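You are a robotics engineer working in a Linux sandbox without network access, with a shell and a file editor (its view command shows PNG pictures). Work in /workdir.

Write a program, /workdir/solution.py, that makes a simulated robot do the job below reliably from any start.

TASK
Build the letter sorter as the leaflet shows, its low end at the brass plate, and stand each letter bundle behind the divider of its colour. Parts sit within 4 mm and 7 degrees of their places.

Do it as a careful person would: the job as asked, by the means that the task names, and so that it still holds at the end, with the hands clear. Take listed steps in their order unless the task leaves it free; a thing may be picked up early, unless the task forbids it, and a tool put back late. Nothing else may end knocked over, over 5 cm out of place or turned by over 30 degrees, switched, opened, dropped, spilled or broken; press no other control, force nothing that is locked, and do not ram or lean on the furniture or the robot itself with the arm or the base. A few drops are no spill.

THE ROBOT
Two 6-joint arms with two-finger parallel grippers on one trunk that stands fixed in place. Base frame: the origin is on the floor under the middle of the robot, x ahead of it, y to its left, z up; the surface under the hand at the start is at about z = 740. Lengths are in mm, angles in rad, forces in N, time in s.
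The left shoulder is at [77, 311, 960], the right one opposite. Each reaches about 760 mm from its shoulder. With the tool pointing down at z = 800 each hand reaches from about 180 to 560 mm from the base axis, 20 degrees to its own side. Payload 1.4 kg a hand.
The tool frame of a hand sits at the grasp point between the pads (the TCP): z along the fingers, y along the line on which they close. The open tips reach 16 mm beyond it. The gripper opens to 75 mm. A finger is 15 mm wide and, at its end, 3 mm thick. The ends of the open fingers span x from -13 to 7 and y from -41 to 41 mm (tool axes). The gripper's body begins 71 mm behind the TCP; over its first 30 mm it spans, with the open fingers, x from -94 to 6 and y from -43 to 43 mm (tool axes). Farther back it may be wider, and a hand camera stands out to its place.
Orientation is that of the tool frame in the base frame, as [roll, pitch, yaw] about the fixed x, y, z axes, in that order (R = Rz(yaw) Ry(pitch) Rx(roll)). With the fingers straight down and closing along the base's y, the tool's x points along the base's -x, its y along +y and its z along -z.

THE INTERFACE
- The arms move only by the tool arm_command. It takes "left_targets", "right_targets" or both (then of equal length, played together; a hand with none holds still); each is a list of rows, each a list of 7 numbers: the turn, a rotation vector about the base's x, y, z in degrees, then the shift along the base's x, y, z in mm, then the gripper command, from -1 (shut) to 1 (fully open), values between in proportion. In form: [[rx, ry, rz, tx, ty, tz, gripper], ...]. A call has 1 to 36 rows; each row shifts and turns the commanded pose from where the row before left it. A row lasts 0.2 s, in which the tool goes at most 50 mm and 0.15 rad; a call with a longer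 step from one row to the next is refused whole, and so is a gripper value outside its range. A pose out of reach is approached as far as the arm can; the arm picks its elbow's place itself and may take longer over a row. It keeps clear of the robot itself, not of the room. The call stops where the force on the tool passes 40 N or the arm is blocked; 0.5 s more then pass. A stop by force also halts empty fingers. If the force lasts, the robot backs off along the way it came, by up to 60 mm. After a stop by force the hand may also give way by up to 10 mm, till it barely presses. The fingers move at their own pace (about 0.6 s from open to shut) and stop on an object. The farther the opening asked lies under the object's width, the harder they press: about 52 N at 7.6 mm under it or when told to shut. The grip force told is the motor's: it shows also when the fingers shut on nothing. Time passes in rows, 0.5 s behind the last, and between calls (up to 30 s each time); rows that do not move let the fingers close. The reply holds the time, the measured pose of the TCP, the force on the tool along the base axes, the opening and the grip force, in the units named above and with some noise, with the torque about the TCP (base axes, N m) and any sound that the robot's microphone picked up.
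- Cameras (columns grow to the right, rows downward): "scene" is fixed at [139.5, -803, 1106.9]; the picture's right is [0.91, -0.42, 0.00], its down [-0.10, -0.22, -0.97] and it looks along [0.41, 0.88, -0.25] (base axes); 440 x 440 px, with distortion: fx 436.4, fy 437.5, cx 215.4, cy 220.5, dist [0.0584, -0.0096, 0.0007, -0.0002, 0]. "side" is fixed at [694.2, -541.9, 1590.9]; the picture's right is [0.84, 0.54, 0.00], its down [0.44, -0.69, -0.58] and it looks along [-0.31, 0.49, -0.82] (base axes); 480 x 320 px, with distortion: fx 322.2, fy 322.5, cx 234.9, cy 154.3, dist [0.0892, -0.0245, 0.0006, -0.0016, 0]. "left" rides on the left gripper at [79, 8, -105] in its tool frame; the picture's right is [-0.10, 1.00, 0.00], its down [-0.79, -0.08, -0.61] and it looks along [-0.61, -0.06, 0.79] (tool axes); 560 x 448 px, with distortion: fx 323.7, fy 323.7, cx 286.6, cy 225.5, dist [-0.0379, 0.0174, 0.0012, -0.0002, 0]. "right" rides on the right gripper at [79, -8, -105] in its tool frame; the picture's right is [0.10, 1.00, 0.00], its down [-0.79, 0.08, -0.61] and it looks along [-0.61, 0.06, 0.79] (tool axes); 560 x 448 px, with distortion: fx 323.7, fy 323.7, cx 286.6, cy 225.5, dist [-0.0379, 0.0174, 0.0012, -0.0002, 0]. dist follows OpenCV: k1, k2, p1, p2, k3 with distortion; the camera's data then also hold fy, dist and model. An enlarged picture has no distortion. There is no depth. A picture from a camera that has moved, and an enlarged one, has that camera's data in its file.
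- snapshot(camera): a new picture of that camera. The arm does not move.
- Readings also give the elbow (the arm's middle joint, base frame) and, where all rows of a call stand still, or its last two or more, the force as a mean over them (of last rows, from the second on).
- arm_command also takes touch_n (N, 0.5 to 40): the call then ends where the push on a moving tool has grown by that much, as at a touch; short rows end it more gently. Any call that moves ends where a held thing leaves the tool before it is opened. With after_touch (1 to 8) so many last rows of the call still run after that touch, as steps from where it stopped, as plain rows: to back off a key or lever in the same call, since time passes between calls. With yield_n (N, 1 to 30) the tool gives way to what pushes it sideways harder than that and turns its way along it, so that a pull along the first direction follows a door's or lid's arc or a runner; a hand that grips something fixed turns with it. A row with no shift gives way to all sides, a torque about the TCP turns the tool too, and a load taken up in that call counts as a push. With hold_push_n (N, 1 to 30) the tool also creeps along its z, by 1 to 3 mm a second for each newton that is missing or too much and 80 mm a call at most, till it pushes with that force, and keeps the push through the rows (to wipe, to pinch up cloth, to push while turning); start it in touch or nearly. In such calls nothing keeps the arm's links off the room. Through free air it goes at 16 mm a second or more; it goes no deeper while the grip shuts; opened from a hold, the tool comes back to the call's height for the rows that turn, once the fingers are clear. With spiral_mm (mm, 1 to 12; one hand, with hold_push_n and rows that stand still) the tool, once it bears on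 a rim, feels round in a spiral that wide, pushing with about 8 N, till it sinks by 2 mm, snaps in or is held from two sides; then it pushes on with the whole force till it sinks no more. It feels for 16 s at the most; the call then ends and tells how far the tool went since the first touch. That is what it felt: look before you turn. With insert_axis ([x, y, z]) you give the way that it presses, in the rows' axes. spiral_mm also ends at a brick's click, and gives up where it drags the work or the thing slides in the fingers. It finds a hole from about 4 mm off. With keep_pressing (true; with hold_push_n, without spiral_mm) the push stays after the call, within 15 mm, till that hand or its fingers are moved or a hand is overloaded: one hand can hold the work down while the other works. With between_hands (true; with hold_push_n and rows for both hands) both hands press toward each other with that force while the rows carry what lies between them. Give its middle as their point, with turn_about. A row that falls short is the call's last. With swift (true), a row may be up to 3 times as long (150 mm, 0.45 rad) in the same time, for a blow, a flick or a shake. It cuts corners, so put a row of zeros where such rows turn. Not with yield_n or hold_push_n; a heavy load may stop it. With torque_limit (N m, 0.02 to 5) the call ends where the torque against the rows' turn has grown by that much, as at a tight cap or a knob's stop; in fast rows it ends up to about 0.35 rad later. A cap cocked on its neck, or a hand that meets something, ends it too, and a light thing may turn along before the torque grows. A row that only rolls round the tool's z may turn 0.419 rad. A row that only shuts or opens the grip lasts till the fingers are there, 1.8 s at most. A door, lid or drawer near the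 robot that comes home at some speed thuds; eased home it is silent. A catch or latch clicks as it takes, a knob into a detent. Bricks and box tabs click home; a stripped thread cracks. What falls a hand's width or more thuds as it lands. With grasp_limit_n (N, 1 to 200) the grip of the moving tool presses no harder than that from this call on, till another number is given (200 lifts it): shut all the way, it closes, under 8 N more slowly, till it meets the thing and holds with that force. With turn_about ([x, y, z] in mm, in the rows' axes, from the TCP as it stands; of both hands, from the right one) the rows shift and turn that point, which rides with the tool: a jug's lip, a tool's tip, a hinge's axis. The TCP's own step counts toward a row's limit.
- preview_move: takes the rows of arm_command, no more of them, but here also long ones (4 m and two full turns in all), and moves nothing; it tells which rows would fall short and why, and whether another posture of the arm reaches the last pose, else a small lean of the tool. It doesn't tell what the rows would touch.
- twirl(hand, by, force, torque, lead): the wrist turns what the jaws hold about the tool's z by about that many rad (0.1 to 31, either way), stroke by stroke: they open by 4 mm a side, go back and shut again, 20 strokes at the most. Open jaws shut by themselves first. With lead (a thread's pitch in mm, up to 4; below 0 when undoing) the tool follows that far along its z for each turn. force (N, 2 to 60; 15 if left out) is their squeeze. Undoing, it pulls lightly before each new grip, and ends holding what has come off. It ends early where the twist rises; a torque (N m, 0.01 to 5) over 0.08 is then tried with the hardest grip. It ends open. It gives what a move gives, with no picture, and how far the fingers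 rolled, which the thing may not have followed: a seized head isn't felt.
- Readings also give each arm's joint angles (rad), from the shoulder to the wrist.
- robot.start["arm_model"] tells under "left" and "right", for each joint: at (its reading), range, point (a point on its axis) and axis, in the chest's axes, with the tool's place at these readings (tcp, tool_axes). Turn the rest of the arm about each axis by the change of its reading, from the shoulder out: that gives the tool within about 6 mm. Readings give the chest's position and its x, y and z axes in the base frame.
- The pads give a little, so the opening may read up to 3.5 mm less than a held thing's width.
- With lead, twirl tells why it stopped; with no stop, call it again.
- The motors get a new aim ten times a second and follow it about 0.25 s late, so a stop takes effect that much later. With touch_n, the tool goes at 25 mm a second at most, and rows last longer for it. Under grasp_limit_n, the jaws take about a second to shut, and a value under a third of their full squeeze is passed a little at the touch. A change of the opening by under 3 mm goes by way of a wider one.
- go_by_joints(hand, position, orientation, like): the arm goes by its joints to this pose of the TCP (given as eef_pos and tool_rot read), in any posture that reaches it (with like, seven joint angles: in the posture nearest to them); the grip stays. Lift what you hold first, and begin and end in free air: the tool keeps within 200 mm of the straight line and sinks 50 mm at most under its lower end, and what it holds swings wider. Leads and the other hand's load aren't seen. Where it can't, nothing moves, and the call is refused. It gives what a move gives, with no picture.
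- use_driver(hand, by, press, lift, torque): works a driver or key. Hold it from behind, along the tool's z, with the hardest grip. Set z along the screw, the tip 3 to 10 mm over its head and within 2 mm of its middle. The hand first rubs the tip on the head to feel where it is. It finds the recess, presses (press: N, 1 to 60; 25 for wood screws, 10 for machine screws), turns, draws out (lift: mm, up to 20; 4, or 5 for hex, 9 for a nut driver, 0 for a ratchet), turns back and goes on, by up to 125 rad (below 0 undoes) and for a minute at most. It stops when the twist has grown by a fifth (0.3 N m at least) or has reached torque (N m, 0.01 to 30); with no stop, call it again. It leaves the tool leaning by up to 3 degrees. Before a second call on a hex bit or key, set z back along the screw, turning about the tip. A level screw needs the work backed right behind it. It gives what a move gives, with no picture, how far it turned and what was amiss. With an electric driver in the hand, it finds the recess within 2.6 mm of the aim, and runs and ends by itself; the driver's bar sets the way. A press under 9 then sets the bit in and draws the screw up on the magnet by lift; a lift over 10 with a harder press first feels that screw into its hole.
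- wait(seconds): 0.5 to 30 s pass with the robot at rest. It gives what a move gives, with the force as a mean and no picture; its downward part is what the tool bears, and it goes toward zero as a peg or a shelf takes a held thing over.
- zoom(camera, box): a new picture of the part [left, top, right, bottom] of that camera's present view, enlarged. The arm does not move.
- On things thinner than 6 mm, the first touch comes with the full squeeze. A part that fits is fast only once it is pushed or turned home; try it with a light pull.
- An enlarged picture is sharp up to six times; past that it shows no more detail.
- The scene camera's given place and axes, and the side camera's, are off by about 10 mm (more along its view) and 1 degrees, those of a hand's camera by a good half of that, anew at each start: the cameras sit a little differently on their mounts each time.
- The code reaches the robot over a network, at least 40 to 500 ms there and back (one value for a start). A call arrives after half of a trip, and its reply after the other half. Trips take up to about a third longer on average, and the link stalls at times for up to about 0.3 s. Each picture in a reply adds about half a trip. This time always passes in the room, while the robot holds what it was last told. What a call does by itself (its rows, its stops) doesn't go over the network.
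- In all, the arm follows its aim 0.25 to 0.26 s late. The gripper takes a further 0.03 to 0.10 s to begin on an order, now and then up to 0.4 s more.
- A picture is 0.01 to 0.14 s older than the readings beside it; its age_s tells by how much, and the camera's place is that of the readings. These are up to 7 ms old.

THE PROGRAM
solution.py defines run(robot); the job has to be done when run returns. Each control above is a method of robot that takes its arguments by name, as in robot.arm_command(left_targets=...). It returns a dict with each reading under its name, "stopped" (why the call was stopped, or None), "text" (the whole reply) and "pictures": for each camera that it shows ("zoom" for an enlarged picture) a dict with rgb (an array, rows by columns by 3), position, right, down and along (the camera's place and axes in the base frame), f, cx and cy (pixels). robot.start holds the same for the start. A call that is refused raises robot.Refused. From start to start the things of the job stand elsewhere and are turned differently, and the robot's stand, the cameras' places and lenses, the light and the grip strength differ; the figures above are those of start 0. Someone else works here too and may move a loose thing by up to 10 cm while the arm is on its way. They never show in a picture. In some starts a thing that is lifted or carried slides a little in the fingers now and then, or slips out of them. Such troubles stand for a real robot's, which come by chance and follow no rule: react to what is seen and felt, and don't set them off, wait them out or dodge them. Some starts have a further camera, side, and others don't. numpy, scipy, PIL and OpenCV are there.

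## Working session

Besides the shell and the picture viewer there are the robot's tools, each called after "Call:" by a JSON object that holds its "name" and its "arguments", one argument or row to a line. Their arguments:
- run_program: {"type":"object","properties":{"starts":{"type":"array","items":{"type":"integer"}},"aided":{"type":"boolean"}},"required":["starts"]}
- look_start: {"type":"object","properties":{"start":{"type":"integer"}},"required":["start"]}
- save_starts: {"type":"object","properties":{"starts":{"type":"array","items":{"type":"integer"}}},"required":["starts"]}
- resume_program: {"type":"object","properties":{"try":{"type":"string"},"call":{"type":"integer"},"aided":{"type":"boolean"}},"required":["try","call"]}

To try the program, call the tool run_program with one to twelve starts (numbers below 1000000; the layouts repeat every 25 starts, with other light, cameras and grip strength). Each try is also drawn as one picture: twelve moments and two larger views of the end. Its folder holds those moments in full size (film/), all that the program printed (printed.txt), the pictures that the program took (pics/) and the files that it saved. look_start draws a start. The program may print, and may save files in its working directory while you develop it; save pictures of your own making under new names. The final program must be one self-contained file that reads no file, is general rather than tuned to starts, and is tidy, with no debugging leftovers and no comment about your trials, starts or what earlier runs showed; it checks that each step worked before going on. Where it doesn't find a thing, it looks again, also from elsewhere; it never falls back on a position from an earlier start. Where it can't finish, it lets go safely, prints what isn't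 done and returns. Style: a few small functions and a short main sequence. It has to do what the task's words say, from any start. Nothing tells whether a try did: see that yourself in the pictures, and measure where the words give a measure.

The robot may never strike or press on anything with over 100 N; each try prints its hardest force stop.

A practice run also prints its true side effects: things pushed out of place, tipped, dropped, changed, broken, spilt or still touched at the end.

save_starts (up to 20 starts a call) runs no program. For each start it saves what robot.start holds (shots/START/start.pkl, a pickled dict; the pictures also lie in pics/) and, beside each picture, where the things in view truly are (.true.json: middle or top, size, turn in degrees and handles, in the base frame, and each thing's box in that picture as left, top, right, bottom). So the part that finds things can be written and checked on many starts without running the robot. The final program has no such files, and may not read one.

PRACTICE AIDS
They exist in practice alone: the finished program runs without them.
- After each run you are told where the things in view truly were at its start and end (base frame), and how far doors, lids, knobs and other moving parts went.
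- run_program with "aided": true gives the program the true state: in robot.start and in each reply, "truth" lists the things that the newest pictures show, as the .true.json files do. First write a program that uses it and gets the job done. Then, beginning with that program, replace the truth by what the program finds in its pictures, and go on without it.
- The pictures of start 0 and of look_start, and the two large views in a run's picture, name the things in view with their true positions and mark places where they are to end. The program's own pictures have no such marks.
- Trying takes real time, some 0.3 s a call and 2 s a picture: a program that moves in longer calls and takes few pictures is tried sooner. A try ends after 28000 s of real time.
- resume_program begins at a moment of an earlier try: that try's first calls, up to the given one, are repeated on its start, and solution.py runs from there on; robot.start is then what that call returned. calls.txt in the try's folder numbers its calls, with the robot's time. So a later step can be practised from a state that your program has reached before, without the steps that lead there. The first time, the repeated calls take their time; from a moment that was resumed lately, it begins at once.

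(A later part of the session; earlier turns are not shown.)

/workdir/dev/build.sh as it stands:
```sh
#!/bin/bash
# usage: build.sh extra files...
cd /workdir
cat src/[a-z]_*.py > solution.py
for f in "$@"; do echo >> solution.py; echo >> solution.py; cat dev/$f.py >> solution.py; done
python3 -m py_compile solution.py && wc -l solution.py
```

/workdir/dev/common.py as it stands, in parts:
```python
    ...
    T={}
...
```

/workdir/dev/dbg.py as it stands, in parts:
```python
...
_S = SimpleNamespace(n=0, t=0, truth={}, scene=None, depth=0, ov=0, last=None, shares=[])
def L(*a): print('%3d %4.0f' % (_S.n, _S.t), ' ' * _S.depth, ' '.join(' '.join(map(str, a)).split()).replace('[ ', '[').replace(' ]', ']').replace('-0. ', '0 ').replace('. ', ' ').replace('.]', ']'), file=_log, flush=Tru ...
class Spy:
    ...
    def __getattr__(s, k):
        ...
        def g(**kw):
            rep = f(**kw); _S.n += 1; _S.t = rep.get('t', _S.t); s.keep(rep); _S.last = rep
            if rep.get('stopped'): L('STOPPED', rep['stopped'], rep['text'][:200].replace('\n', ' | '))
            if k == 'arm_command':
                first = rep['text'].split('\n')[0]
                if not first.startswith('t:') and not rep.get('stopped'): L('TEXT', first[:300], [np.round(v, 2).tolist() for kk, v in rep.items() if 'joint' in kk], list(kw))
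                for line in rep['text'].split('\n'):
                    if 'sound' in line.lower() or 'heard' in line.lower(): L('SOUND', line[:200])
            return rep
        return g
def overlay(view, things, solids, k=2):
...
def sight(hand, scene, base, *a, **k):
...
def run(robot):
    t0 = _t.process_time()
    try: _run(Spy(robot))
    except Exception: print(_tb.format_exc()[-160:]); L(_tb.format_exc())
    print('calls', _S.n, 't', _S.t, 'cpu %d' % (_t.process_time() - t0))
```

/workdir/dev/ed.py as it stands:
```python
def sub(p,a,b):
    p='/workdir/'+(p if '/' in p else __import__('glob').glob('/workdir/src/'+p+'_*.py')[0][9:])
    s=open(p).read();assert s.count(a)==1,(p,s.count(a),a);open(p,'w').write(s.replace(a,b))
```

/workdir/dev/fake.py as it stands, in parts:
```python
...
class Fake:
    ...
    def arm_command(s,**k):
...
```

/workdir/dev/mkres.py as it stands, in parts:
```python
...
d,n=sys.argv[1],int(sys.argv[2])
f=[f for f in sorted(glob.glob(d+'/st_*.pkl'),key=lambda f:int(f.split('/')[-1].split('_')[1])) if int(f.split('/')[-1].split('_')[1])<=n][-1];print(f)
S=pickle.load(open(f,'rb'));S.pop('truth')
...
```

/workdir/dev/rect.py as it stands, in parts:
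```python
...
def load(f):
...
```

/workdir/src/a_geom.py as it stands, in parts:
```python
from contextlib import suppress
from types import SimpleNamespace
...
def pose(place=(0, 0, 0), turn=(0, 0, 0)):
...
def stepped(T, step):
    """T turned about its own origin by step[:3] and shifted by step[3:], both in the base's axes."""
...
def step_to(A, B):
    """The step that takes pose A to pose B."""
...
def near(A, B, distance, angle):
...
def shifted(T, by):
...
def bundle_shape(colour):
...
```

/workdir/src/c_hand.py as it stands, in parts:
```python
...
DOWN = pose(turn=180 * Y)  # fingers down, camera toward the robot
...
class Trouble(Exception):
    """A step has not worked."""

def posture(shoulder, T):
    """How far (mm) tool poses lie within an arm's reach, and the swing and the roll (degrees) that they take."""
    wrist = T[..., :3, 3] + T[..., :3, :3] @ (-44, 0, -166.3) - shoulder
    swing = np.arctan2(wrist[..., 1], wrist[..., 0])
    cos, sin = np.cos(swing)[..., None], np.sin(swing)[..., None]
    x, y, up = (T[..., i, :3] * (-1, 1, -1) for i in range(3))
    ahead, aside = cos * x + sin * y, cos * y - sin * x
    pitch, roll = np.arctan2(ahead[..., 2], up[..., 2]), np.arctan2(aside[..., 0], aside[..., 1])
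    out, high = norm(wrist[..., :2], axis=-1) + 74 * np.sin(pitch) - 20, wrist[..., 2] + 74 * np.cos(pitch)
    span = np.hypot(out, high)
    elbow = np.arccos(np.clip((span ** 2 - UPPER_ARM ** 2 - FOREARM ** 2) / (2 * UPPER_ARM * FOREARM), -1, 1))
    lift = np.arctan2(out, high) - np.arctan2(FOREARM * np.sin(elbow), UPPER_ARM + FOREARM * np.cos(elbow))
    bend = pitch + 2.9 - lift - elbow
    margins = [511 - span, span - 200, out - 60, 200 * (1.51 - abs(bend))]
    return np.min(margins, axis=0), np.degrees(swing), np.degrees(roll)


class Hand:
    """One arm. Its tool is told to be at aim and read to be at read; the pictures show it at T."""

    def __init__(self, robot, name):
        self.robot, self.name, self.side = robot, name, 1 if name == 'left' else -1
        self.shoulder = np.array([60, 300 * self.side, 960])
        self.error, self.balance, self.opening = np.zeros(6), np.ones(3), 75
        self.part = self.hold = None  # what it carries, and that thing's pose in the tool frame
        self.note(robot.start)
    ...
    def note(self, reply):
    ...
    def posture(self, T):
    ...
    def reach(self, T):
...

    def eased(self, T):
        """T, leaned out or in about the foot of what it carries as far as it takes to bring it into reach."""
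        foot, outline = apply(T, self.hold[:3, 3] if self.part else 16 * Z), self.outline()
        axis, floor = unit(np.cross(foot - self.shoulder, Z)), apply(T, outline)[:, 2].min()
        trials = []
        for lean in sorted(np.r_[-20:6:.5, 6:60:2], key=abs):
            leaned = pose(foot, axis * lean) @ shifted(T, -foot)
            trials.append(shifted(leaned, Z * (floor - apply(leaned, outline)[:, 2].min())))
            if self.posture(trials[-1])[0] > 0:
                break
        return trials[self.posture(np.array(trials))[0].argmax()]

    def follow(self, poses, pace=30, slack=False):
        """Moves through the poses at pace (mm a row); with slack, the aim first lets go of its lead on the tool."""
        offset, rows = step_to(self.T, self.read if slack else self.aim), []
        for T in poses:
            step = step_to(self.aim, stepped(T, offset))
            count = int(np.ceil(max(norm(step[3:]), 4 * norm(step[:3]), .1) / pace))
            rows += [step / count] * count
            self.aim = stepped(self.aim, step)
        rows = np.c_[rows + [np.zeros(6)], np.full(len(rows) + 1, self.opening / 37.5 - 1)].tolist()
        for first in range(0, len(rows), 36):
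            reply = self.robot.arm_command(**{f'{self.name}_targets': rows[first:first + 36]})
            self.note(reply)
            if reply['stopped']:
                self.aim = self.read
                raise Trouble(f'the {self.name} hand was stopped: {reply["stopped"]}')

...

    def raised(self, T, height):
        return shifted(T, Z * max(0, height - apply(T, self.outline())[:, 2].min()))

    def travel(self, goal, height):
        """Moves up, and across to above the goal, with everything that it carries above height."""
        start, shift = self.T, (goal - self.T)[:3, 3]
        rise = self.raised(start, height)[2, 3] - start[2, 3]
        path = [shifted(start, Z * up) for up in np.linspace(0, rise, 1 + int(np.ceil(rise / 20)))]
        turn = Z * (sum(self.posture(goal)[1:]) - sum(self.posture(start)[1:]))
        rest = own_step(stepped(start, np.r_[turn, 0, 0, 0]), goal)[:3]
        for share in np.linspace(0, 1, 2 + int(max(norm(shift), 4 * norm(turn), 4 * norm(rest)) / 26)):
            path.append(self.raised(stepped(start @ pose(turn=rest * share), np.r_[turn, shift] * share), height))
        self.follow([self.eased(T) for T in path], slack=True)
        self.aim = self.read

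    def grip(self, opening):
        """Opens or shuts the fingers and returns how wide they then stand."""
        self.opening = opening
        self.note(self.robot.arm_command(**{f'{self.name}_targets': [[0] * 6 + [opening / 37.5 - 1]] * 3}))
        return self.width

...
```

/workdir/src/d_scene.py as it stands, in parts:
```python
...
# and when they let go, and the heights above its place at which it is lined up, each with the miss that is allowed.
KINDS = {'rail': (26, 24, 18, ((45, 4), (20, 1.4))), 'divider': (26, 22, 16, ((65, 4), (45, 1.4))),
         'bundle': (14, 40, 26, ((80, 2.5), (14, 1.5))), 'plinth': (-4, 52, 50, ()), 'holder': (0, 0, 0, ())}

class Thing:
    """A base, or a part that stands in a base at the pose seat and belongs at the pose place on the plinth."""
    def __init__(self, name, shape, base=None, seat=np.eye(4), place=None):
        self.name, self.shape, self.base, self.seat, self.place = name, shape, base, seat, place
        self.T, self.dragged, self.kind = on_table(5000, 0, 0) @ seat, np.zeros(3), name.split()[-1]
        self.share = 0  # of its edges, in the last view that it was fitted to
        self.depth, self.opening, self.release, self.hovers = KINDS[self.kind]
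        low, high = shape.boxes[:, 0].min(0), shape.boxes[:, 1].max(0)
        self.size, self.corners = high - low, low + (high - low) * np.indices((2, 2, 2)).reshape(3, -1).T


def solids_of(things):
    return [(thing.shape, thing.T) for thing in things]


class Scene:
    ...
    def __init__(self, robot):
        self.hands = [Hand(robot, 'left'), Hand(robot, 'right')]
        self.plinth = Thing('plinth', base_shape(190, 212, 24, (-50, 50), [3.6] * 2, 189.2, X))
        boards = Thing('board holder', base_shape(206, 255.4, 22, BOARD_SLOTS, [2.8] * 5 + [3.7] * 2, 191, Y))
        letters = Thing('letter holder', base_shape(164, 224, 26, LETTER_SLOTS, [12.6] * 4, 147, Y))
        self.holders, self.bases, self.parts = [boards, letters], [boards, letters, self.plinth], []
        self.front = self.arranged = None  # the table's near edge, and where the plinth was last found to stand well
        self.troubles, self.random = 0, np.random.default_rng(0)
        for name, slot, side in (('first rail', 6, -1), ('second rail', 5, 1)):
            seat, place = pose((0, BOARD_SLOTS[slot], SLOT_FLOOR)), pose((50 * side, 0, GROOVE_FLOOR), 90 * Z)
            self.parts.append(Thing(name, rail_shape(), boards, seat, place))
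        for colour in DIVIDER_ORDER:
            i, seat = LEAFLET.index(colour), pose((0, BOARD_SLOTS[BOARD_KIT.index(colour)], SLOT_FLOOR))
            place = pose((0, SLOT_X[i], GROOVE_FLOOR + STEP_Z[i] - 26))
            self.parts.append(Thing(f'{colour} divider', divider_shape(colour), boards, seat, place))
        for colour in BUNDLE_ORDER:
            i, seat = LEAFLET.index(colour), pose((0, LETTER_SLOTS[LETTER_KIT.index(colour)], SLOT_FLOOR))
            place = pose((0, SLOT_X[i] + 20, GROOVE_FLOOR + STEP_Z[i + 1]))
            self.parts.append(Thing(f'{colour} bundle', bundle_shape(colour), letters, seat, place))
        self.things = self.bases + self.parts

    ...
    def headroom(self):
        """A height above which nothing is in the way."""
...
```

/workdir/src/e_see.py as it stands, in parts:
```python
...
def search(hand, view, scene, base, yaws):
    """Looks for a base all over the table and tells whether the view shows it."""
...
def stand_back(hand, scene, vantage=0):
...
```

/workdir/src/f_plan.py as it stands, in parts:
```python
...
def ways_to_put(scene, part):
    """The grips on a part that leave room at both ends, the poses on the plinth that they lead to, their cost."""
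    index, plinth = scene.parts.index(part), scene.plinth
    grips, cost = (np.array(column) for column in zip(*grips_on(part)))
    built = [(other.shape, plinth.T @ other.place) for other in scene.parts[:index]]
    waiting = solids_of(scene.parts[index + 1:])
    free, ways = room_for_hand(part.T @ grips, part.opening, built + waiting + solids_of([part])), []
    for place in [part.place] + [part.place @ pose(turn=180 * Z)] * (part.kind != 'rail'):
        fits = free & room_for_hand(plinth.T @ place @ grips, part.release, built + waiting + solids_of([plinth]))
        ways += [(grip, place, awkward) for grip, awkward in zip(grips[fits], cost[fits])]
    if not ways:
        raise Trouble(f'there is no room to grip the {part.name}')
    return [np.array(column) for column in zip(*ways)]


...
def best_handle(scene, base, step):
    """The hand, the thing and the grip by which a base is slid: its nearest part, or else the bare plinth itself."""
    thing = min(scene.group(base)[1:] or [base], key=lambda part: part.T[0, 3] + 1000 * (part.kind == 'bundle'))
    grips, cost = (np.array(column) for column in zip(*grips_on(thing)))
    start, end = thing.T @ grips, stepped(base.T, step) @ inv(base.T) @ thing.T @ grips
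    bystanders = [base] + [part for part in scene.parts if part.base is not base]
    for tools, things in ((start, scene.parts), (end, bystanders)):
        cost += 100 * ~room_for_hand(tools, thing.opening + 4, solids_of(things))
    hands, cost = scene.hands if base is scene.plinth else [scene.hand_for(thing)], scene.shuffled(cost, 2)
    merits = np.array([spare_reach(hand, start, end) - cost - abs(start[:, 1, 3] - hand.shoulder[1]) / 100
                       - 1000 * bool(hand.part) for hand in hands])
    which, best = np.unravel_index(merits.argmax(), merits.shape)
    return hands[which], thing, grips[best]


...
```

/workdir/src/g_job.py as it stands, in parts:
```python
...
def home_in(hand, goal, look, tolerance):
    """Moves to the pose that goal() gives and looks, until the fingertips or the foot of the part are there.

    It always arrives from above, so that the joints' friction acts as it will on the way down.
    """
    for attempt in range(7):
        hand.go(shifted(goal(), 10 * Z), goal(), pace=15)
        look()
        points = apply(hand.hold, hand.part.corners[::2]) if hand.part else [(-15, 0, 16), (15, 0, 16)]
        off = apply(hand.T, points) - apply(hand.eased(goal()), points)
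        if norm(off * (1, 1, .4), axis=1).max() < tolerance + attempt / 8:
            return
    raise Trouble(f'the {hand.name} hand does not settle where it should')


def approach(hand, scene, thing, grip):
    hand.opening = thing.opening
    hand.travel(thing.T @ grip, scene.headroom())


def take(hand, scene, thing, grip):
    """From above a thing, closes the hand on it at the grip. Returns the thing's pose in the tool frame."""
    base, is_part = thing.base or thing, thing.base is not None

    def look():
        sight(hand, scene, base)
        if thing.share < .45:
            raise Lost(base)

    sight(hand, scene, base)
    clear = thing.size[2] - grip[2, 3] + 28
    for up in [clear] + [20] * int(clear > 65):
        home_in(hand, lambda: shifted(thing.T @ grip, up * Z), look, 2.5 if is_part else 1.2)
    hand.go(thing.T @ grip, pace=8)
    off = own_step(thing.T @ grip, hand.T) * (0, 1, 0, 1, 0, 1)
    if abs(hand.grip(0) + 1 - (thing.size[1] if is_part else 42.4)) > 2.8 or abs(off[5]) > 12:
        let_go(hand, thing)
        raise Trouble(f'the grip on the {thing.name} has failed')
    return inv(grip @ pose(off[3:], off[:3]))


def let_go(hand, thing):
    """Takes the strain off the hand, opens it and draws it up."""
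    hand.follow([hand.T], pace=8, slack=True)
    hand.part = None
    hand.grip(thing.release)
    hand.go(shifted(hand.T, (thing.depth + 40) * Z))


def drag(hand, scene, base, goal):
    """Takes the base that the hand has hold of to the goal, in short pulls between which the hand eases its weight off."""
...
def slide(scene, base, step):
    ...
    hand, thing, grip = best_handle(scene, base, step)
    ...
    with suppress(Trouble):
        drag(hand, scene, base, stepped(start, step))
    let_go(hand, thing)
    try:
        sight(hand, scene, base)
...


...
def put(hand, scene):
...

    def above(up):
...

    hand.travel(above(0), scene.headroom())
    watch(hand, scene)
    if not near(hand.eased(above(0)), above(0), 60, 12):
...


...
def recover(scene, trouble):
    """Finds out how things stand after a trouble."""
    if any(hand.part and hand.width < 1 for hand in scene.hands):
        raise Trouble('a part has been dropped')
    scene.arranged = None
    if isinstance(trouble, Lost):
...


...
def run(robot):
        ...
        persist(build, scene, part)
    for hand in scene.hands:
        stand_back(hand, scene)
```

```bash
cd /workdir; cat > solution.py <<'E'
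def run(robot):
    def go(*rows):
        s = robot.arm_command(right_targets=[list(r) + [-1] for r in rows])
        print(rows[0], len(rows), s['right_joint angles'][1:5], s['right_eef_pos'], s['right_tool_rot'], [l[:170] for l in s['text'].split('\n') if 'reach' in l or 'short' in l])
    go([0]*6)
    go([0,0,0,-10,0,0],[0,0,0,-10,0,0],[0,0,0,-10,0,0],[0]*6)
    go(*[[0,0,0,20,0,0]]*6)
    go([0]*6)
    go([0,0,0,-20,0,0],[0,0,0,-20,0,0],[0]*6)
    go([0,0,0,-20,0,0],[0,0,0,-20,0,0],[0]*6)
E
cd dev; cat > r7.py <<'E'
from vt import *
src=open('/workdir/src/c_hand.py').read();src=src[src.index('def posture'):src.index('class Hand')].replace('return np.min(margins, axis=0), np.degrees(swing), np.degrees(roll)','return 511-span,bend,elbow');exec(src)
sh=np.array([60,-300,960])
T=pose((535.8,-299.9,933.4));T[:3,:3]=Rotation.from_euler('xyz',[-3.07,.037,-1.864]).as_matrix();print(np.array(posture(sh,T)))
for x,z in ((536,934),(536,955),(555,1000),(480,1000),(420,1050),(560,880)):
    o=''
    for lean in range(0,41,4):
        G=pose((x,-300,z),-Y*lean)@pose(turn=73*Z)@DOWN;a=posture(sh,G);o+=' %d:%d/%.2f'%(lean,a[0],a[1])
    print(x,z,o)
E
python3 r7.py
```

```text
[11.5   1.43  0.51]
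536 934  0:-6/1.76 4:8/1.46 8:24/1.30 12:40/1.15 16:56/1.02 20:72/0.90 24:88/0.77 28:105/0.65 32:122/0.53 36:139/0.41 40:155/0.29
536 955  0:-15/1.79 4:0/1.60 8:14/1.40 12:30/1.24 16:46/1.11 20:62/0.98 24:78/0.85 28:95/0.73 32:111/0.61 36:128/0.49 40:145/0.37
555 1000  0:-53/1.85 4:-38/1.80 8:-24/1.74 12:-8/1.68 16:6/1.41 20:22/1.23 24:38/1.08 28:55/0.94 32:71/0.81 36:88/0.69 40:105/0.56
480 1000  0:10/1.67 4:23/1.53 8:37/1.40 12:52/1.28 16:67/1.17 20:82/1.06 24:98/0.95 28:114/0.84 32:130/0.73 36:146/0.62 40:163/0.51
420 1050  0:25/1.72 4:37/1.61 8:50/1.51 12:63/1.41 16:76/1.31 20:90/1.21 24:104/1.12 28:119/1.02 32:134/0.93 36:149/0.83 40:165/0.73
560 880  0:-8/1.64 4:6/1.36 8:22/1.18 12:39/1.03 16:55/0.89 20:72/0.76 24:89/0.63 28:105/0.50 32:122/0.38 36:138/0.25 40:155/0.12
```

Call:
{"name": "resume_program", "arguments": {
  "try": "014_start1",
  "call": 359
}}

```text
start 1: the program ran to its end; ended at 695 s after 6 calls; force stops 0; side effects: ls letters0 is still touched; picture: runs/017_start1/film.png
truly, at the start (base frame, mm): sorter plinth middle [506.0, 22.0, 752.0], turned -76.0 degrees; stepped rail middle [584.0, 269.0, 797.0], turned -105.0 degrees; stepped rail middle [619.0, 259.0, 797.0], turned -105.0 degrees; green divider middle [512.0, 288.0, 794.0], turned -105.0 degrees; yellow divider middle [405.0, 318.0, 794.0], turned -105.0 degrees; red divider middle [548.0, 279.0, 794.0], turned -105.0 degrees; blue divider middle [441.0, 308.0, 794.0], turned -105.0 degrees; black divider middle [477.0, 298.0, 794.0], turned -105.0 degrees; green letter bundle middle [570.0, -282.0, 793.0], turned -109.0 degrees; yellow letter bundle middle [460.0, -244.0, 793.0], turned -109.0 degrees; red letter bundle middle [625.0, -301.0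, 793.0], turned -109.0 degrees; blue letter bundle middle [515.0, -263.0, 793.0], turned -109.0 degrees; letter holder middle [542.0, -273.0, 753.0], turned -109.0 degrees; board holder middle [512.0, 288.0, 751.0], turned -105.0 degrees
truly, at the end (base frame, mm): sorter plinth middle [399.0, 39.0, 752.0], turned -84.0 degrees; stepped rail middle [404.0, -11.0, 799.0], turned 6.0 degrees; stepped rail middle [394.0, 89.0, 799.0], turned 6.0 degrees; green divider middle [319.0, 30.0, 812.0], turned -84.0 degrees; yellow divider middle [359.0, 35.0, 826.0], turned -84.0 degrees; red divider middle [399.0, 39.0, 840.0], turned -84.0 degrees; blue divider middle [439.0, 43.0, 854.0], turned -84.0 degrees; black divider middle [478.0, 46.0, 868.0], turned 96.0 degrees; green letter bundle middle [439.0, -286.0, 899.0], turned -110.0 degrees; yellow letter bundle middle [432.0, -246.0, 793.0], turned -110.0 degrees; red letter bundle middle [421.0, 44.0, 879.0], turned -85.0 degrees; blue letter bundle middle [462.0, 50.0, 893.0], turned -85.0 degrees; letter holder middle [514.0, -272.0, 753.0], turned -110.0 degrees; board holder middle [502.0, 291.0, 751.0], turned -105.0 degrees
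[0, 0, 0, 0, 0, 0] 1 [0.88, 0.0, 0.749, 1.438] [535.1, -300.6, 933.2] [-3.074, 0.035, -1.864] []
[0, 0, 0, -10, 0, 0] 4 [0.691, 0.0, 1.072, 1.396] [481.4, -303.0, 935.4] [3.122, 0.0, -1.864] []
[0, 0, 0, 20, 0, 0] 6 [0.894, 0.0, 0.723, 1.433] [541.1, -301.1, 933.2] [-3.058, 0.042, -1.864] ['right hand out of reach, approached as far as the arm can: row 2 (row 2: joint 4 at its end (1 is at the shoulder); short by 6.0 mm and 0.0 rad)']
[0, 0, 0, 0, 0, 0] 1 [0.894, 0.0, 0.717, 1.431] [542.2, -301.2, 934.4] [-3.053, 0.044, -1.864] []
[0, 0, 0, -20, 0, 0] 3 [0.656, 0.0, 1.127, 1.367] [477.1, -304.3, 935.3] [3.131, 0.005, -1.864] []
[0, 0, 0, -20, 0, 0] 3 [0.478, 0.0, 1.417, 1.262] [434.6, -304.9, 932.8] [3.124, 0.002, -1.862] []
```

```bash
cd /workdir/dev; cat > r8.py <<'E'
from vt import *
src=open('/workdir/src/c_hand.py').read();src=src[src.index('def posture'):src.index('class Hand')].replace('return np.min(margins, axis=0), np.degrees(swing), np.degrees(roll)','return 511-span,bend,roll');exec(src)
for d in sorted(glob.glob('/workdir/runs/01[2-4]_*')):
    o=d.split('/')[-1]
    for h,sd in (('left',1),('right',-1)):
        R=np.array([pickle.load(open(f,'rb'))['hands'][h]['read'] for f in glob.glob(d+'/st_*.pkl')])
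        m,b,r=posture(np.array([60,300*sd,960]),R)
        o+='  %s span %.0f bend %s roll %.2f'%(h[0],m.min(),np.sort(np.unique(b.round(2)))[-4:],abs(r).max())
    print(o)
E
python3 r8.py
```

```text
012_start0  l span -2 bend [1.48 1.49 1.5  1.51] roll 1.98  r span 53 bend [1.33 1.4  1.45 1.49] roll 1.33
012_start1  l span -1 bend [1.52 1.53 1.54 1.55] roll 1.94  r span 72 bend [1.4  1.47 1.48 1.51] roll 0.43
012_start3  l span 2 bend [1.4  1.41 1.49 1.5 ] roll 1.87  r span 37 bend [1.4  1.44 1.48 1.49] roll 1.41
012_start4  l span 1 bend [1.34 1.39 1.44 1.47] roll 1.57  r span 32 bend [1.34 1.39 1.5  1.51] roll 0.59
013_start0  l span 73 bend [1.   1.09 1.45 1.5 ] roll 1.13  r span 53 bend [0.99 1.23 1.4  1.41] roll 0.56
013_start1  l span 125 bend [1.4] roll 0.43  r span 118 bend [1.04 1.4 ] roll 0.43
013_start2  l span -7 bend [1.53 1.54 1.55 1.56] roll 2.05  r span 29 bend [0.98 1.03 1.33 1.4 ] roll 0.78
013_start23  l span -4 bend [1.5  1.51 1.53 1.55] roll 1.93  r span -0 bend [1.47 1.49 1.5  1.51] roll 1.92
013_start3  l span 0 bend [1.48 1.49 1.51 1.52] roll 1.86  r span 4 bend [1.48 1.49 1.5  1.51] roll 1.63
013_start4  l span 0 bend [1.47 1.48 1.49 1.5 ] roll 1.99  r span 0 bend [1.48 1.49 1.5  1.51] roll 1.84
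014_start0  l span 2 bend [1.48 1.49 1.5  1.52] roll 1.91  r span 2 bend [1.43 1.49 1.5  1.51] roll 1.81
014_start1  l span 9 bend [1.49 1.5  1.51 1.52] roll 1.78  r span 3 bend [1.48 1.49 1.5  1.51] roll 1.90
014_start12  l span 0 bend [1.36 1.4  1.49 1.5 ] roll 1.54  r span 60 bend [1.06 1.17 1.21 1.39] roll 1.04
014_start2  l span -2 bend [1.49 1.5  1.52 1.53] roll 1.92  r span -1 bend [1.47 1.48 1.5  1.51] roll 1.51
```

```bash
cd /workdir/dev; cat > r8.py <<'E'
from vt import *
src=open('/workdir/src/c_hand.py').read();src=src[src.index('def posture'):src.index('class Hand')].replace('return np.min(margins, axis=0), np.degrees(swing), np.degrees(roll)','return 511-span,bend,np.degrees(roll),np.degrees(np.arcsin(aside[...,2]))');exec(src)
for d in sorted(glob.glob('/workdir/runs/01[2-4]_*')):
    for h,sd in (('left',1),('right',-1)):
        R=np.array([pickle.load(open(f,'rb'))['hands'][h]['read'] for f in glob.glob(d+'/st_*.pkl')])
        m,b,r,y=posture(np.array([60,300*sd,960]),R);k=b>1.455
        rows={}
        for mm,bb,rr,yy in zip(m[k],b[k],r[k],y[k]):
            key=round(rr/15)
            if bb>rows.get(key,(0,))[0]: rows[key]=(bb,rr,mm,yy)
        print(d.split('/')[-1],h[0],' '.join('%.2f@%d(m%d)'%v[:3] for _,v in sorted(rows.items())))
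E
python3 r8.py | grep -v "[lr] $"
```

```text
012_start0 l 1.46@-73(m-1) 1.51@-23(m0) 1.50@-22(m3) 1.49@0(m74) 1.46@27(m109) 1.51@51(m8) 1.49@107(m38)
012_start0 r 1.49@2(m80)
012_start1 l 1.53@-95(m5) 1.55@-59(m0) 1.52@-44(m37) 1.50@24(m10) 1.51@109(m2)
012_start1 r 1.51@0(m74)
012_start3 l 1.50@-83(m81) 1.49@0(m78)
012_start3 r 1.49@1(m71)
012_start4 l 1.47@-89(m0) 1.47@0(m74)
012_start4 r 1.51@0(m71)
013_start0 l 1.50@0(m72)
013_start2 l 1.49@0(m80) 1.56@117(m-6)
013_start23 l 1.50@-1(m78) 1.50@40(m10) 1.53@74(m1) 1.55@83(m-3)
013_start23 r 1.51@-109(m22) 1.46@-23(m109) 1.50@52(m26) 1.51@57(m21) 1.47@68(m1) 1.50@92(m0)
013_start3 l 1.49@0(m77) 1.48@33(m33) 1.48@48(m10) 1.52@105(m21)
013_start3 r 1.51@-81(m72) 1.50@-44(m4) 1.51@-35(m22) 1.50@92(m24)
013_start4 l 1.50@-89(m1) 1.49@-54(m2) 1.48@-38(m28) 1.47@0(m74) 1.50@112(m5)
013_start4 r 1.50@38(m32) 1.47@57(m12) 1.51@92(m0) 1.50@105(m59)
014_start0 l 1.52@-109(m3) 1.49@-69(m3) 1.50@-28(m6) 1.49@3(m73) 1.46@27(m108) 1.48@51(m16) 1.52@108(m71)
014_start0 r 1.51@-93(m21) 1.51@54(m43) 1.49@85(m1)
014_start1 l 1.49@-98(m28) 1.50@-92(m40) 1.51@-41(m17) 1.52@-32(m37) 1.48@32(m9)
014_start1 r 1.50@4(m71) 1.51@34(m26) 1.49@37(m17) 1.49@56(m38)
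014_start12 l 1.50@4(m72)
014_start2 l 1.52@-102(m22) 1.50@-41(m19) 1.50@1(m77) 1.53@81(m6)
014_start2 r 1.46@-86(m7) 1.51@53(m0)
```

```bash
cd /workdir; cat > solution.py <<'E'
def run(robot):
    def go(*rows):
        s = robot.arm_command(right_targets=[list(r) + [-1] for r in rows + ([0]*6,)*2])
        print(rows[0], len(rows), s['right_joint angles'], s['right_eef_pos'], s['right_ft_force'], s['right_ft_torque'], [l[40:170] for l in s['text'].split('\n') if 'reach' in l or 'short' in l])
    go([0]*6)
    for i in range(5): go([0,0,0,-4,0,0])
    for i in range(5): go([0,0,0,4,0,0])
    go(*[[0,0,-5,0,0,0]]*3)
    go(*[[0,0,-5,0,0,0]]*3)
    go(*[[0,0,5,0,0,0]]*9)
E
```

```text
(no output)
```

Call:
{"name": "resume_program", "arguments": {
  "try": "014_start1",
  "call": 359
}}

```text
start 1: the program ran to its end; ended at 707 s after 14 calls; force stops 0; side effects: ls letters0 is still touched; picture: runs/018_start1/film.png
truly, at the start (base frame, mm): sorter plinth middle [506.0, 22.0, 752.0], turned -76.0 degrees; stepped rail middle [584.0, 269.0, 797.0], turned -105.0 degrees; stepped rail middle [619.0, 259.0, 797.0], turned -105.0 degrees; green divider middle [512.0, 288.0, 794.0], turned -105.0 degrees; yellow divider middle [405.0, 318.0, 794.0], turned -105.0 degrees; red divider middle [548.0, 279.0, 794.0], turned -105.0 degrees; blue divider middle [441.0, 308.0, 794.0], turned -105.0 degrees; black divider middle [477.0, 298.0, 794.0], turned -105.0 degrees; green letter bundle middle [570.0, -282.0, 793.0], turned -109.0 degrees; yellow letter bundle middle [460.0, -244.0, 793.0], turned -109.0 degrees; red letter bundle middle [625.0, -301.0, 793.0], turned -109.0 degrees; blue letter bundle middle [515.0, -263.0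, 793.0], turned -109.0 degrees; letter holder middle [542.0, -273.0, 753.0], turned -109.0 degrees; board holder middle [512.0, 288.0, 751.0], turned -105.0 degrees
truly, at the end (base frame, mm): sorter plinth middle [399.0, 39.0, 752.0], turned -84.0 degrees; stepped rail middle [404.0, -11.0, 799.0], turned 6.0 degrees; stepped rail middle [394.0, 89.0, 799.0], turned 6.0 degrees; green divider middle [319.0, 30.0, 812.0], turned -84.0 degrees; yellow divider middle [359.0, 35.0, 826.0], turned -84.0 degrees; red divider middle [399.0, 39.0, 840.0], turned -84.0 degrees; blue divider middle [439.0, 43.0, 854.0], turned -84.0 degrees; black divider middle [478.0, 46.0, 868.0], turned 96.0 degrees; green letter bundle middle [501.0, -283.0, 898.0], turned -85.0 degrees; yellow letter bundle middle [432.0, -246.0, 793.0], turned -110.0 degrees; red letter bundle middle [421.0, 44.0, 879.0], turned -85.0 degrees; blue letter bundle middle [462.0, 50.0, 893.0], turned -85.0 degrees; letter holder middle [514.0, -272.0, 753.0], turned -110.0 degrees; board holder middle [502.0, 291.0, 751.0], turned -105.0 degrees; sorter leaflet middle [823.0, -34.0, 873.0], turned -98.0 degrees
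[0, 0, 0, 0, 0, 0] 1 [0.082, 0.878, 0.0, 0.749, 1.438, 1.564, -1.194] [535.0, -300.6, 933.2] [2.2, 0.2, -1.4] [-0.02, -0.31, 0.0] []
[0, 0, 0, -4, 0, 0] 1 [0.084, 0.846, 0.0, 0.806, 1.445, 1.564, -1.194] [522.5, -301.0, 933.2] [2.5, 0.3, -1.0] [0.02, -0.15, 0.0] []
[0, 0, 0, -4, 0, 0] 1 [0.084, 0.822, 0.0, 0.852, 1.452, 1.564, -1.194] [513.0, -302.1, 933.9] [2.9, 0.1, -0.8] [-0.02, -0.08, 0.02] []
[0, 0, 0, -4, 0, 0] 1 [0.084, 0.796, 0.0, 0.895, 1.456, 1.564, -1.194] [503.7, -302.5, 934.6] [2.7, 0.2, -0.8] [0.0, -0.07, 0.01] []
[0, 0, 0, -4, 0, 0] 1 [0.084, 0.77, 0.0, 0.939, 1.449, 1.564, -1.194] [496.5, -302.9, 935.0] [1.6, 0.3, -0.4] [-0.02, 0.01, -0.01] []
[0, 0, 0, -4, 0, 0] 1 [0.084, 0.74, 0.0, 0.99, 1.428, 1.564, -1.194] [491.1, -303.3, 934.8] [2.3, -0.1, -1.3] [0.01, 0.04, -0.01] []
[0, 0, 0, 4, 0, 0] 1 [0.084, 0.759, 0.0, 0.953, 1.435, 1.564, -1.194] [496.6, -303.0, 936.1] [-2.3, 0.5, -1.9] [0.01, -0.03, -0.02] []
[0, 0, 0, 4, 0, 0] 1 [0.084, 0.787, 0.0, 0.902, 1.456, 1.564, -1.192] [501.8, -302.5, 936.3] [-1.3, 0.4, -2.3] [-0.01, -0.01, 0.03] []
[0, 0, 0, 4, 0, 0] 1 [0.084, 0.808, 0.0, 0.866, 1.452, 1.564, -1.192] [509.8, -302.0, 935.8] [-2.5, -0.5, -1.4] [-0.02, -0.08, -0.01] []
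[0, 0, 0, 4, 0, 0] 1 [0.084, 0.838, 0.0, 0.815, 1.447, 1.564, -1.192] [521.0, -301.0, 935.4] [-2.6, 0.1, -2.4] [-0.02, -0.16, -0.03] []
[0, 0, 0, 4, 0, 0] 1 [0.084, 0.867, 0.0, 0.761, 1.44, 1.564, -1.192] [532.7, -300.2, 935.2] [-2.9, -0.6, -3.4] [-0.01, -0.28, 0.01] []
[0, 0, -5, 0, 0, 0] 3 [0.073, 0.887, 0.0, 0.735, 1.435, 1.559, -1.031] [531.9, -301.0, 932.3] [1.4, 0.7, -1.7] [0.0, -0.28, 0.01] ['ar as the arm can: row 3 (row 3: joint 4 at its end (1 is at the shoulder); short by 2.0 mm and 0.087 rad)']
[0, 0, -5, 0, 0, 0] 3 [0.065, 0.908, 0.0, 0.705, 1.428, 1.559, -0.871] [532.4, -300.8, 930.2] [0.7, 0.0, -1.3] [0.01, -0.3, 0.01] ['ar as the arm can: row 3 (row 3: joint 4 at its end (1 is at the shoulder); short by 2.0 mm and 0.087 rad)']
[0, 0, 5, 0, 0, 0] 9 [0.087, 0.721, 0.0, 1.031, 1.4, 1.56, -1.625] [507.8, -302.9, 932.3] [0.5, 1.0, -2.2] [-0.07, 0.0, 0.0] []
```

```bash
cd /workdir; cat > /tmp/e4.py <<'E'
import sys; sys.path.insert(0,'/workdir/dev')
from ed import sub
sub('a','from contextlib import suppress','import re\nfrom contextlib import suppress')
sub('c','200 * (1.51 - abs(bend))','200 * (1.46 - abs(bend))')
sub('c','def eased(self, T):','def eased(self, T, margin=0):')
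sub('c','if self.posture(trials[-1])[0] > 0:','if self.posture(trials[-1])[0] > margin:')
s=open('/workdir/src/c_hand.py').read()
a,b=s.index('    def follow('),s.index('    def raised(')
s=s[:a]+'''    def command(self, steps):
        rows = [[*map(float, step), self.opening / 37.5 - 1] for step in steps]
        reply = self.robot.arm_command(**{f'{self.name}_targets': rows})
        self.note(reply)
        if reply['stopped']:
            self.aim = self.read
            raise Trouble(f'the {self.name} hand was {reply["stopped"].split(";")[0]}')
        short = re.search(rf'{self.name} hand out of reach.*?row (\\d+)', reply['text'])
        for step in steps[:short and int(short[1])]:
            self.aim = stepped(self.aim, step)
        if short:
            self.relax(pace=30)
            raise Trouble(f'the {self.name} arm has come to the end of its reach')

    def follow(self, poses, pace):
        """Moves by the steps from one pose to the next, at pace (mm a row)."""
        steps = []
        for step in map(step_to, [self.T] + poses, poses):
            count = int(np.ceil(max(norm(step[3:]), 4 * norm(step[:3]), .1) / pace))
            steps += [step / count] * count
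        for chunk in np.array_split(steps + [np.zeros(6)], len(steps) // 36 + 1):
            self.command(chunk)

    def relax(self, pace=8):
        """Takes the aim back to where the tool is, so that the soft joints no longer pull."""
        self.follow([stepped(self.T, step_to(self.aim, self.read))], pace)

    def go(self, *goals, pace=10):
        """Moves straight from one goal to the next."""
        path = []
        for start, goal in zip((self.T,) + goals, goals):
            step = step_to(start, goal)
            path += [stepped(start, step * share) for share in np.linspace(0, 1, 2 + int(norm(step[3:]) / 20))[1:]]
        self.follow([self.eased(T) for T in path], pace)

'''+s[b:]
s=s.replace('''        self.follow([self.eased(T) for T in path], slack=True)
        self.aim = self.read
''','''        path = [self.eased(T, margin=min(8, max(0, T[2, 3] - start[2, 3] - 30) / 5 + index)) for index, T in enumerate(path)]
        self.follow(path, pace=30)
        if not near(self.T, path[-1], 20, 6):
            self.relax()
            raise Trouble(f'the {self.name} hand has been held up on its way')
        self.aim = self.read
''').replace('margin=min(8, max(0, T[2, 3] - start[2, 3] - 30) / 5 + index))','margin=min(index, 8))')
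s=s.replace('''        self.note(self.robot.arm_command(**{f'{self.name}_targets': [[0] * 6 + [opening / 37.5 - 1]] * 3}))
''','''        self.command(np.zeros((3, 6)))
''')
open('/workdir/src/c_hand.py','w').write(s)
sub('g','hand.go(shifted(goal(), 10 * Z), goal(), pace=15)','hand.go(shifted(goal(), max(10, (hand.T - goal())[2, 3]) * Z), goal(), pace=15)')
sub('g','''    """Takes the strain off the hand, opens it and draws it up."""
    hand.follow([hand.T], pace=8, slack=True)
''','''    """Opens the hand and draws it up."""
''')
sub('g','''        drag(hand, scene, base, stepped(start, step))
''','''        drag(hand, scene, base, stepped(start, step))
    hand.relax()
''')
sub('g','''    hand.opening = thing.opening
''','''    hand.opening = thing.opening()
''')
sub('g','look, 2.5 if is_part else 1.2)','look, min(2.5, (hand.opening - width) / 6))')
sub('g','''    base, is_part = thing.base or thing, thing.base is not None
''','''    base, width = thing.base or thing, thing.size[1] if thing.base else 42.4
''')
sub('g','(thing.size[1] if is_part else 42.4))','width)')
sub('g','''    hand.travel(above(0), scene.headroom())
''','''    if not near(hand.T, above(25), 15, 15):
        hand.travel(above(0), scene.headroom())
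''')
sub('d',"'rail': (26, 24, 18,","'rail': (32, 24, 18,")
sub('d',"'divider': (26, 22, 16,","'divider': (32, 22, 16,")
sub('d',"'bundle': (14, 40, 26,","'bundle': (14, 40, 28,")
sub('d',"self.depth, self.opening, self.release, self.hovers","self.depth, self.wide, self.release, self.hovers")
sub('d','''

def solids_of(''','''
    def opening(self):
        """How wide the fingers stand as they come down around it."""
        return self.release if self.base and self.base.kind == 'plinth' else self.wide


def solids_of(''')
sub('f','part.opening, built','part.opening(), built')
sub('f','thing.opening + 4','thing.opening() + 4')
sub('d','''            self.parts.append(Thing(f'{colour} bundle', bundle_shape(colour), letters, seat, place))
''','''            self.parts.append(Thing(f'{colour} bundle', bundle_shape(colour), letters, seat, place))
''')
sub('g','''    if any(hand.part and hand.width < 1 for hand in scene.hands):
        raise Trouble('a part has been dropped')
''','''    for hand in scene.hands:
        if (part := hand.part) and hand.width < 1:
            hand.part, part.base, hand.opening = None, scene.holders[part.kind == 'bundle'], 75
            part.T = part.base.T @ part.seat
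            stand_back(hand, scene)
            sight(hand, scene, part.base)
            if part.share < .55:
                raise Trouble('a part has been dropped')
''')
sub('dev/dbg.py',"            if rep.get('stopped'): L(","            if rep.get('stopped') and 'left the tool' in rep['stopped']: print('DROP', _S.n, [(h.part.name, h.T[:3, 3].round()) for h in _S.scene.hands if h.part], rep['stopped'][:18])\n            if rep.get('stopped'): L(")
sub('dev/dbg.py',"""                first = rep['text'].split('\\n')[0]
                if not first.startswith('t:') and not rep.get('stopped'): L('TEXT', first[:300], [np.round(v, 2).tolist() for kk, v in rep.items() if 'joint' in kk], list(kw))
""","""                for line in rep['text'].split('\\n'):
                    if 'out of reach' in line: L('TEXT', line[:300], [np.round(v, 2).tolist() for kk, v in rep.items() if 'joint angles' in kk])
""")
sub('dev/dbg.py',"print(_tb.format_exc()[-160:])","print(_tb.format_exc()[-60:])")
E
python3 /tmp/e4.py; dev/build.sh dbg; cd dev; (for g in "0 2 5" "12 23 11"; do OMP_NUM_THREADS=1 python3 t10.py $g > p_${g%% *}.txt & done; wait); cat p_0.txt p_12.txt
```

```text
1322 solution.py
Traceback (most recent call last):
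  File "/workdir/dev/t10.py", line 8, in <module>
    sc.front=edge[st];s=plinth_slide(sc);o='%d yaw %d P%s'%(st,heading(TP[2]),None if s is None else s[2:5])
                        ~~~~~~~~~~~~^^^^
  File "/workdir/src/f_plan.py", line 83, in plinth_slide
    return best_slide(scene, scene.plinth, range(-30, 31, 10), range(-220, 61, 10), merit)
  File "/workdir/src/f_plan.py", line 67, in best_slide
    best = np.argmin(effort / 25 + 5 * (effort > 0) - merit(changes[:, None]))
                                                      ~~~~~^^^^^^^^^^^^^^^^^^
  File "/workdir/src/f_plan.py", line 78, in merit
    grips, places, cost = ways_to_put(scene, part)
                          ~~~~~~~~~~~^^^^^^^^^^^^^
  File "/workdir/src/f_plan.py", line 41, in ways_to_put
    raise Trouble(f'there is no room to grip the {part.name}')
vt.Trouble: there is no room to grip the red bundle
Traceback (most recent call last):
  File "/workdir/dev/t10.py", line 8, in <module>
    sc.front=edge[st];s=plinth_slide(sc);o='%d yaw %d P%s'%(st,heading(TP[2]),None if s is None else s[2:5])
                        ~~~~~~~~~~~~^^^^
  File "/workdir/src/f_plan.py", line 83, in plinth_slide
    return best_slide(scene, scene.plinth, range(-30, 31, 10), range(-220, 61, 10), merit)
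  File "/workdir/src/f_plan.py", line 67, in best_slide
    best = np.argmin(effort / 25 + 5 * (effort > 0) - merit(changes[:, None]))
                                                      ~~~~~^^^^^^^^^^^^^^^^^^
  File "/workdir/src/f_plan.py", line 78, in merit
    grips, places, cost = ways_to_put(scene, part)
                          ~~~~~~~~~~~^^^^^^^^^^^^^
  File "/workdir/src/f_plan.py", line 41, in ways_to_put
    raise Trouble(f'there is no room to grip the {part.name}')
vt.Trouble: there is no room to grip the red bundle
```

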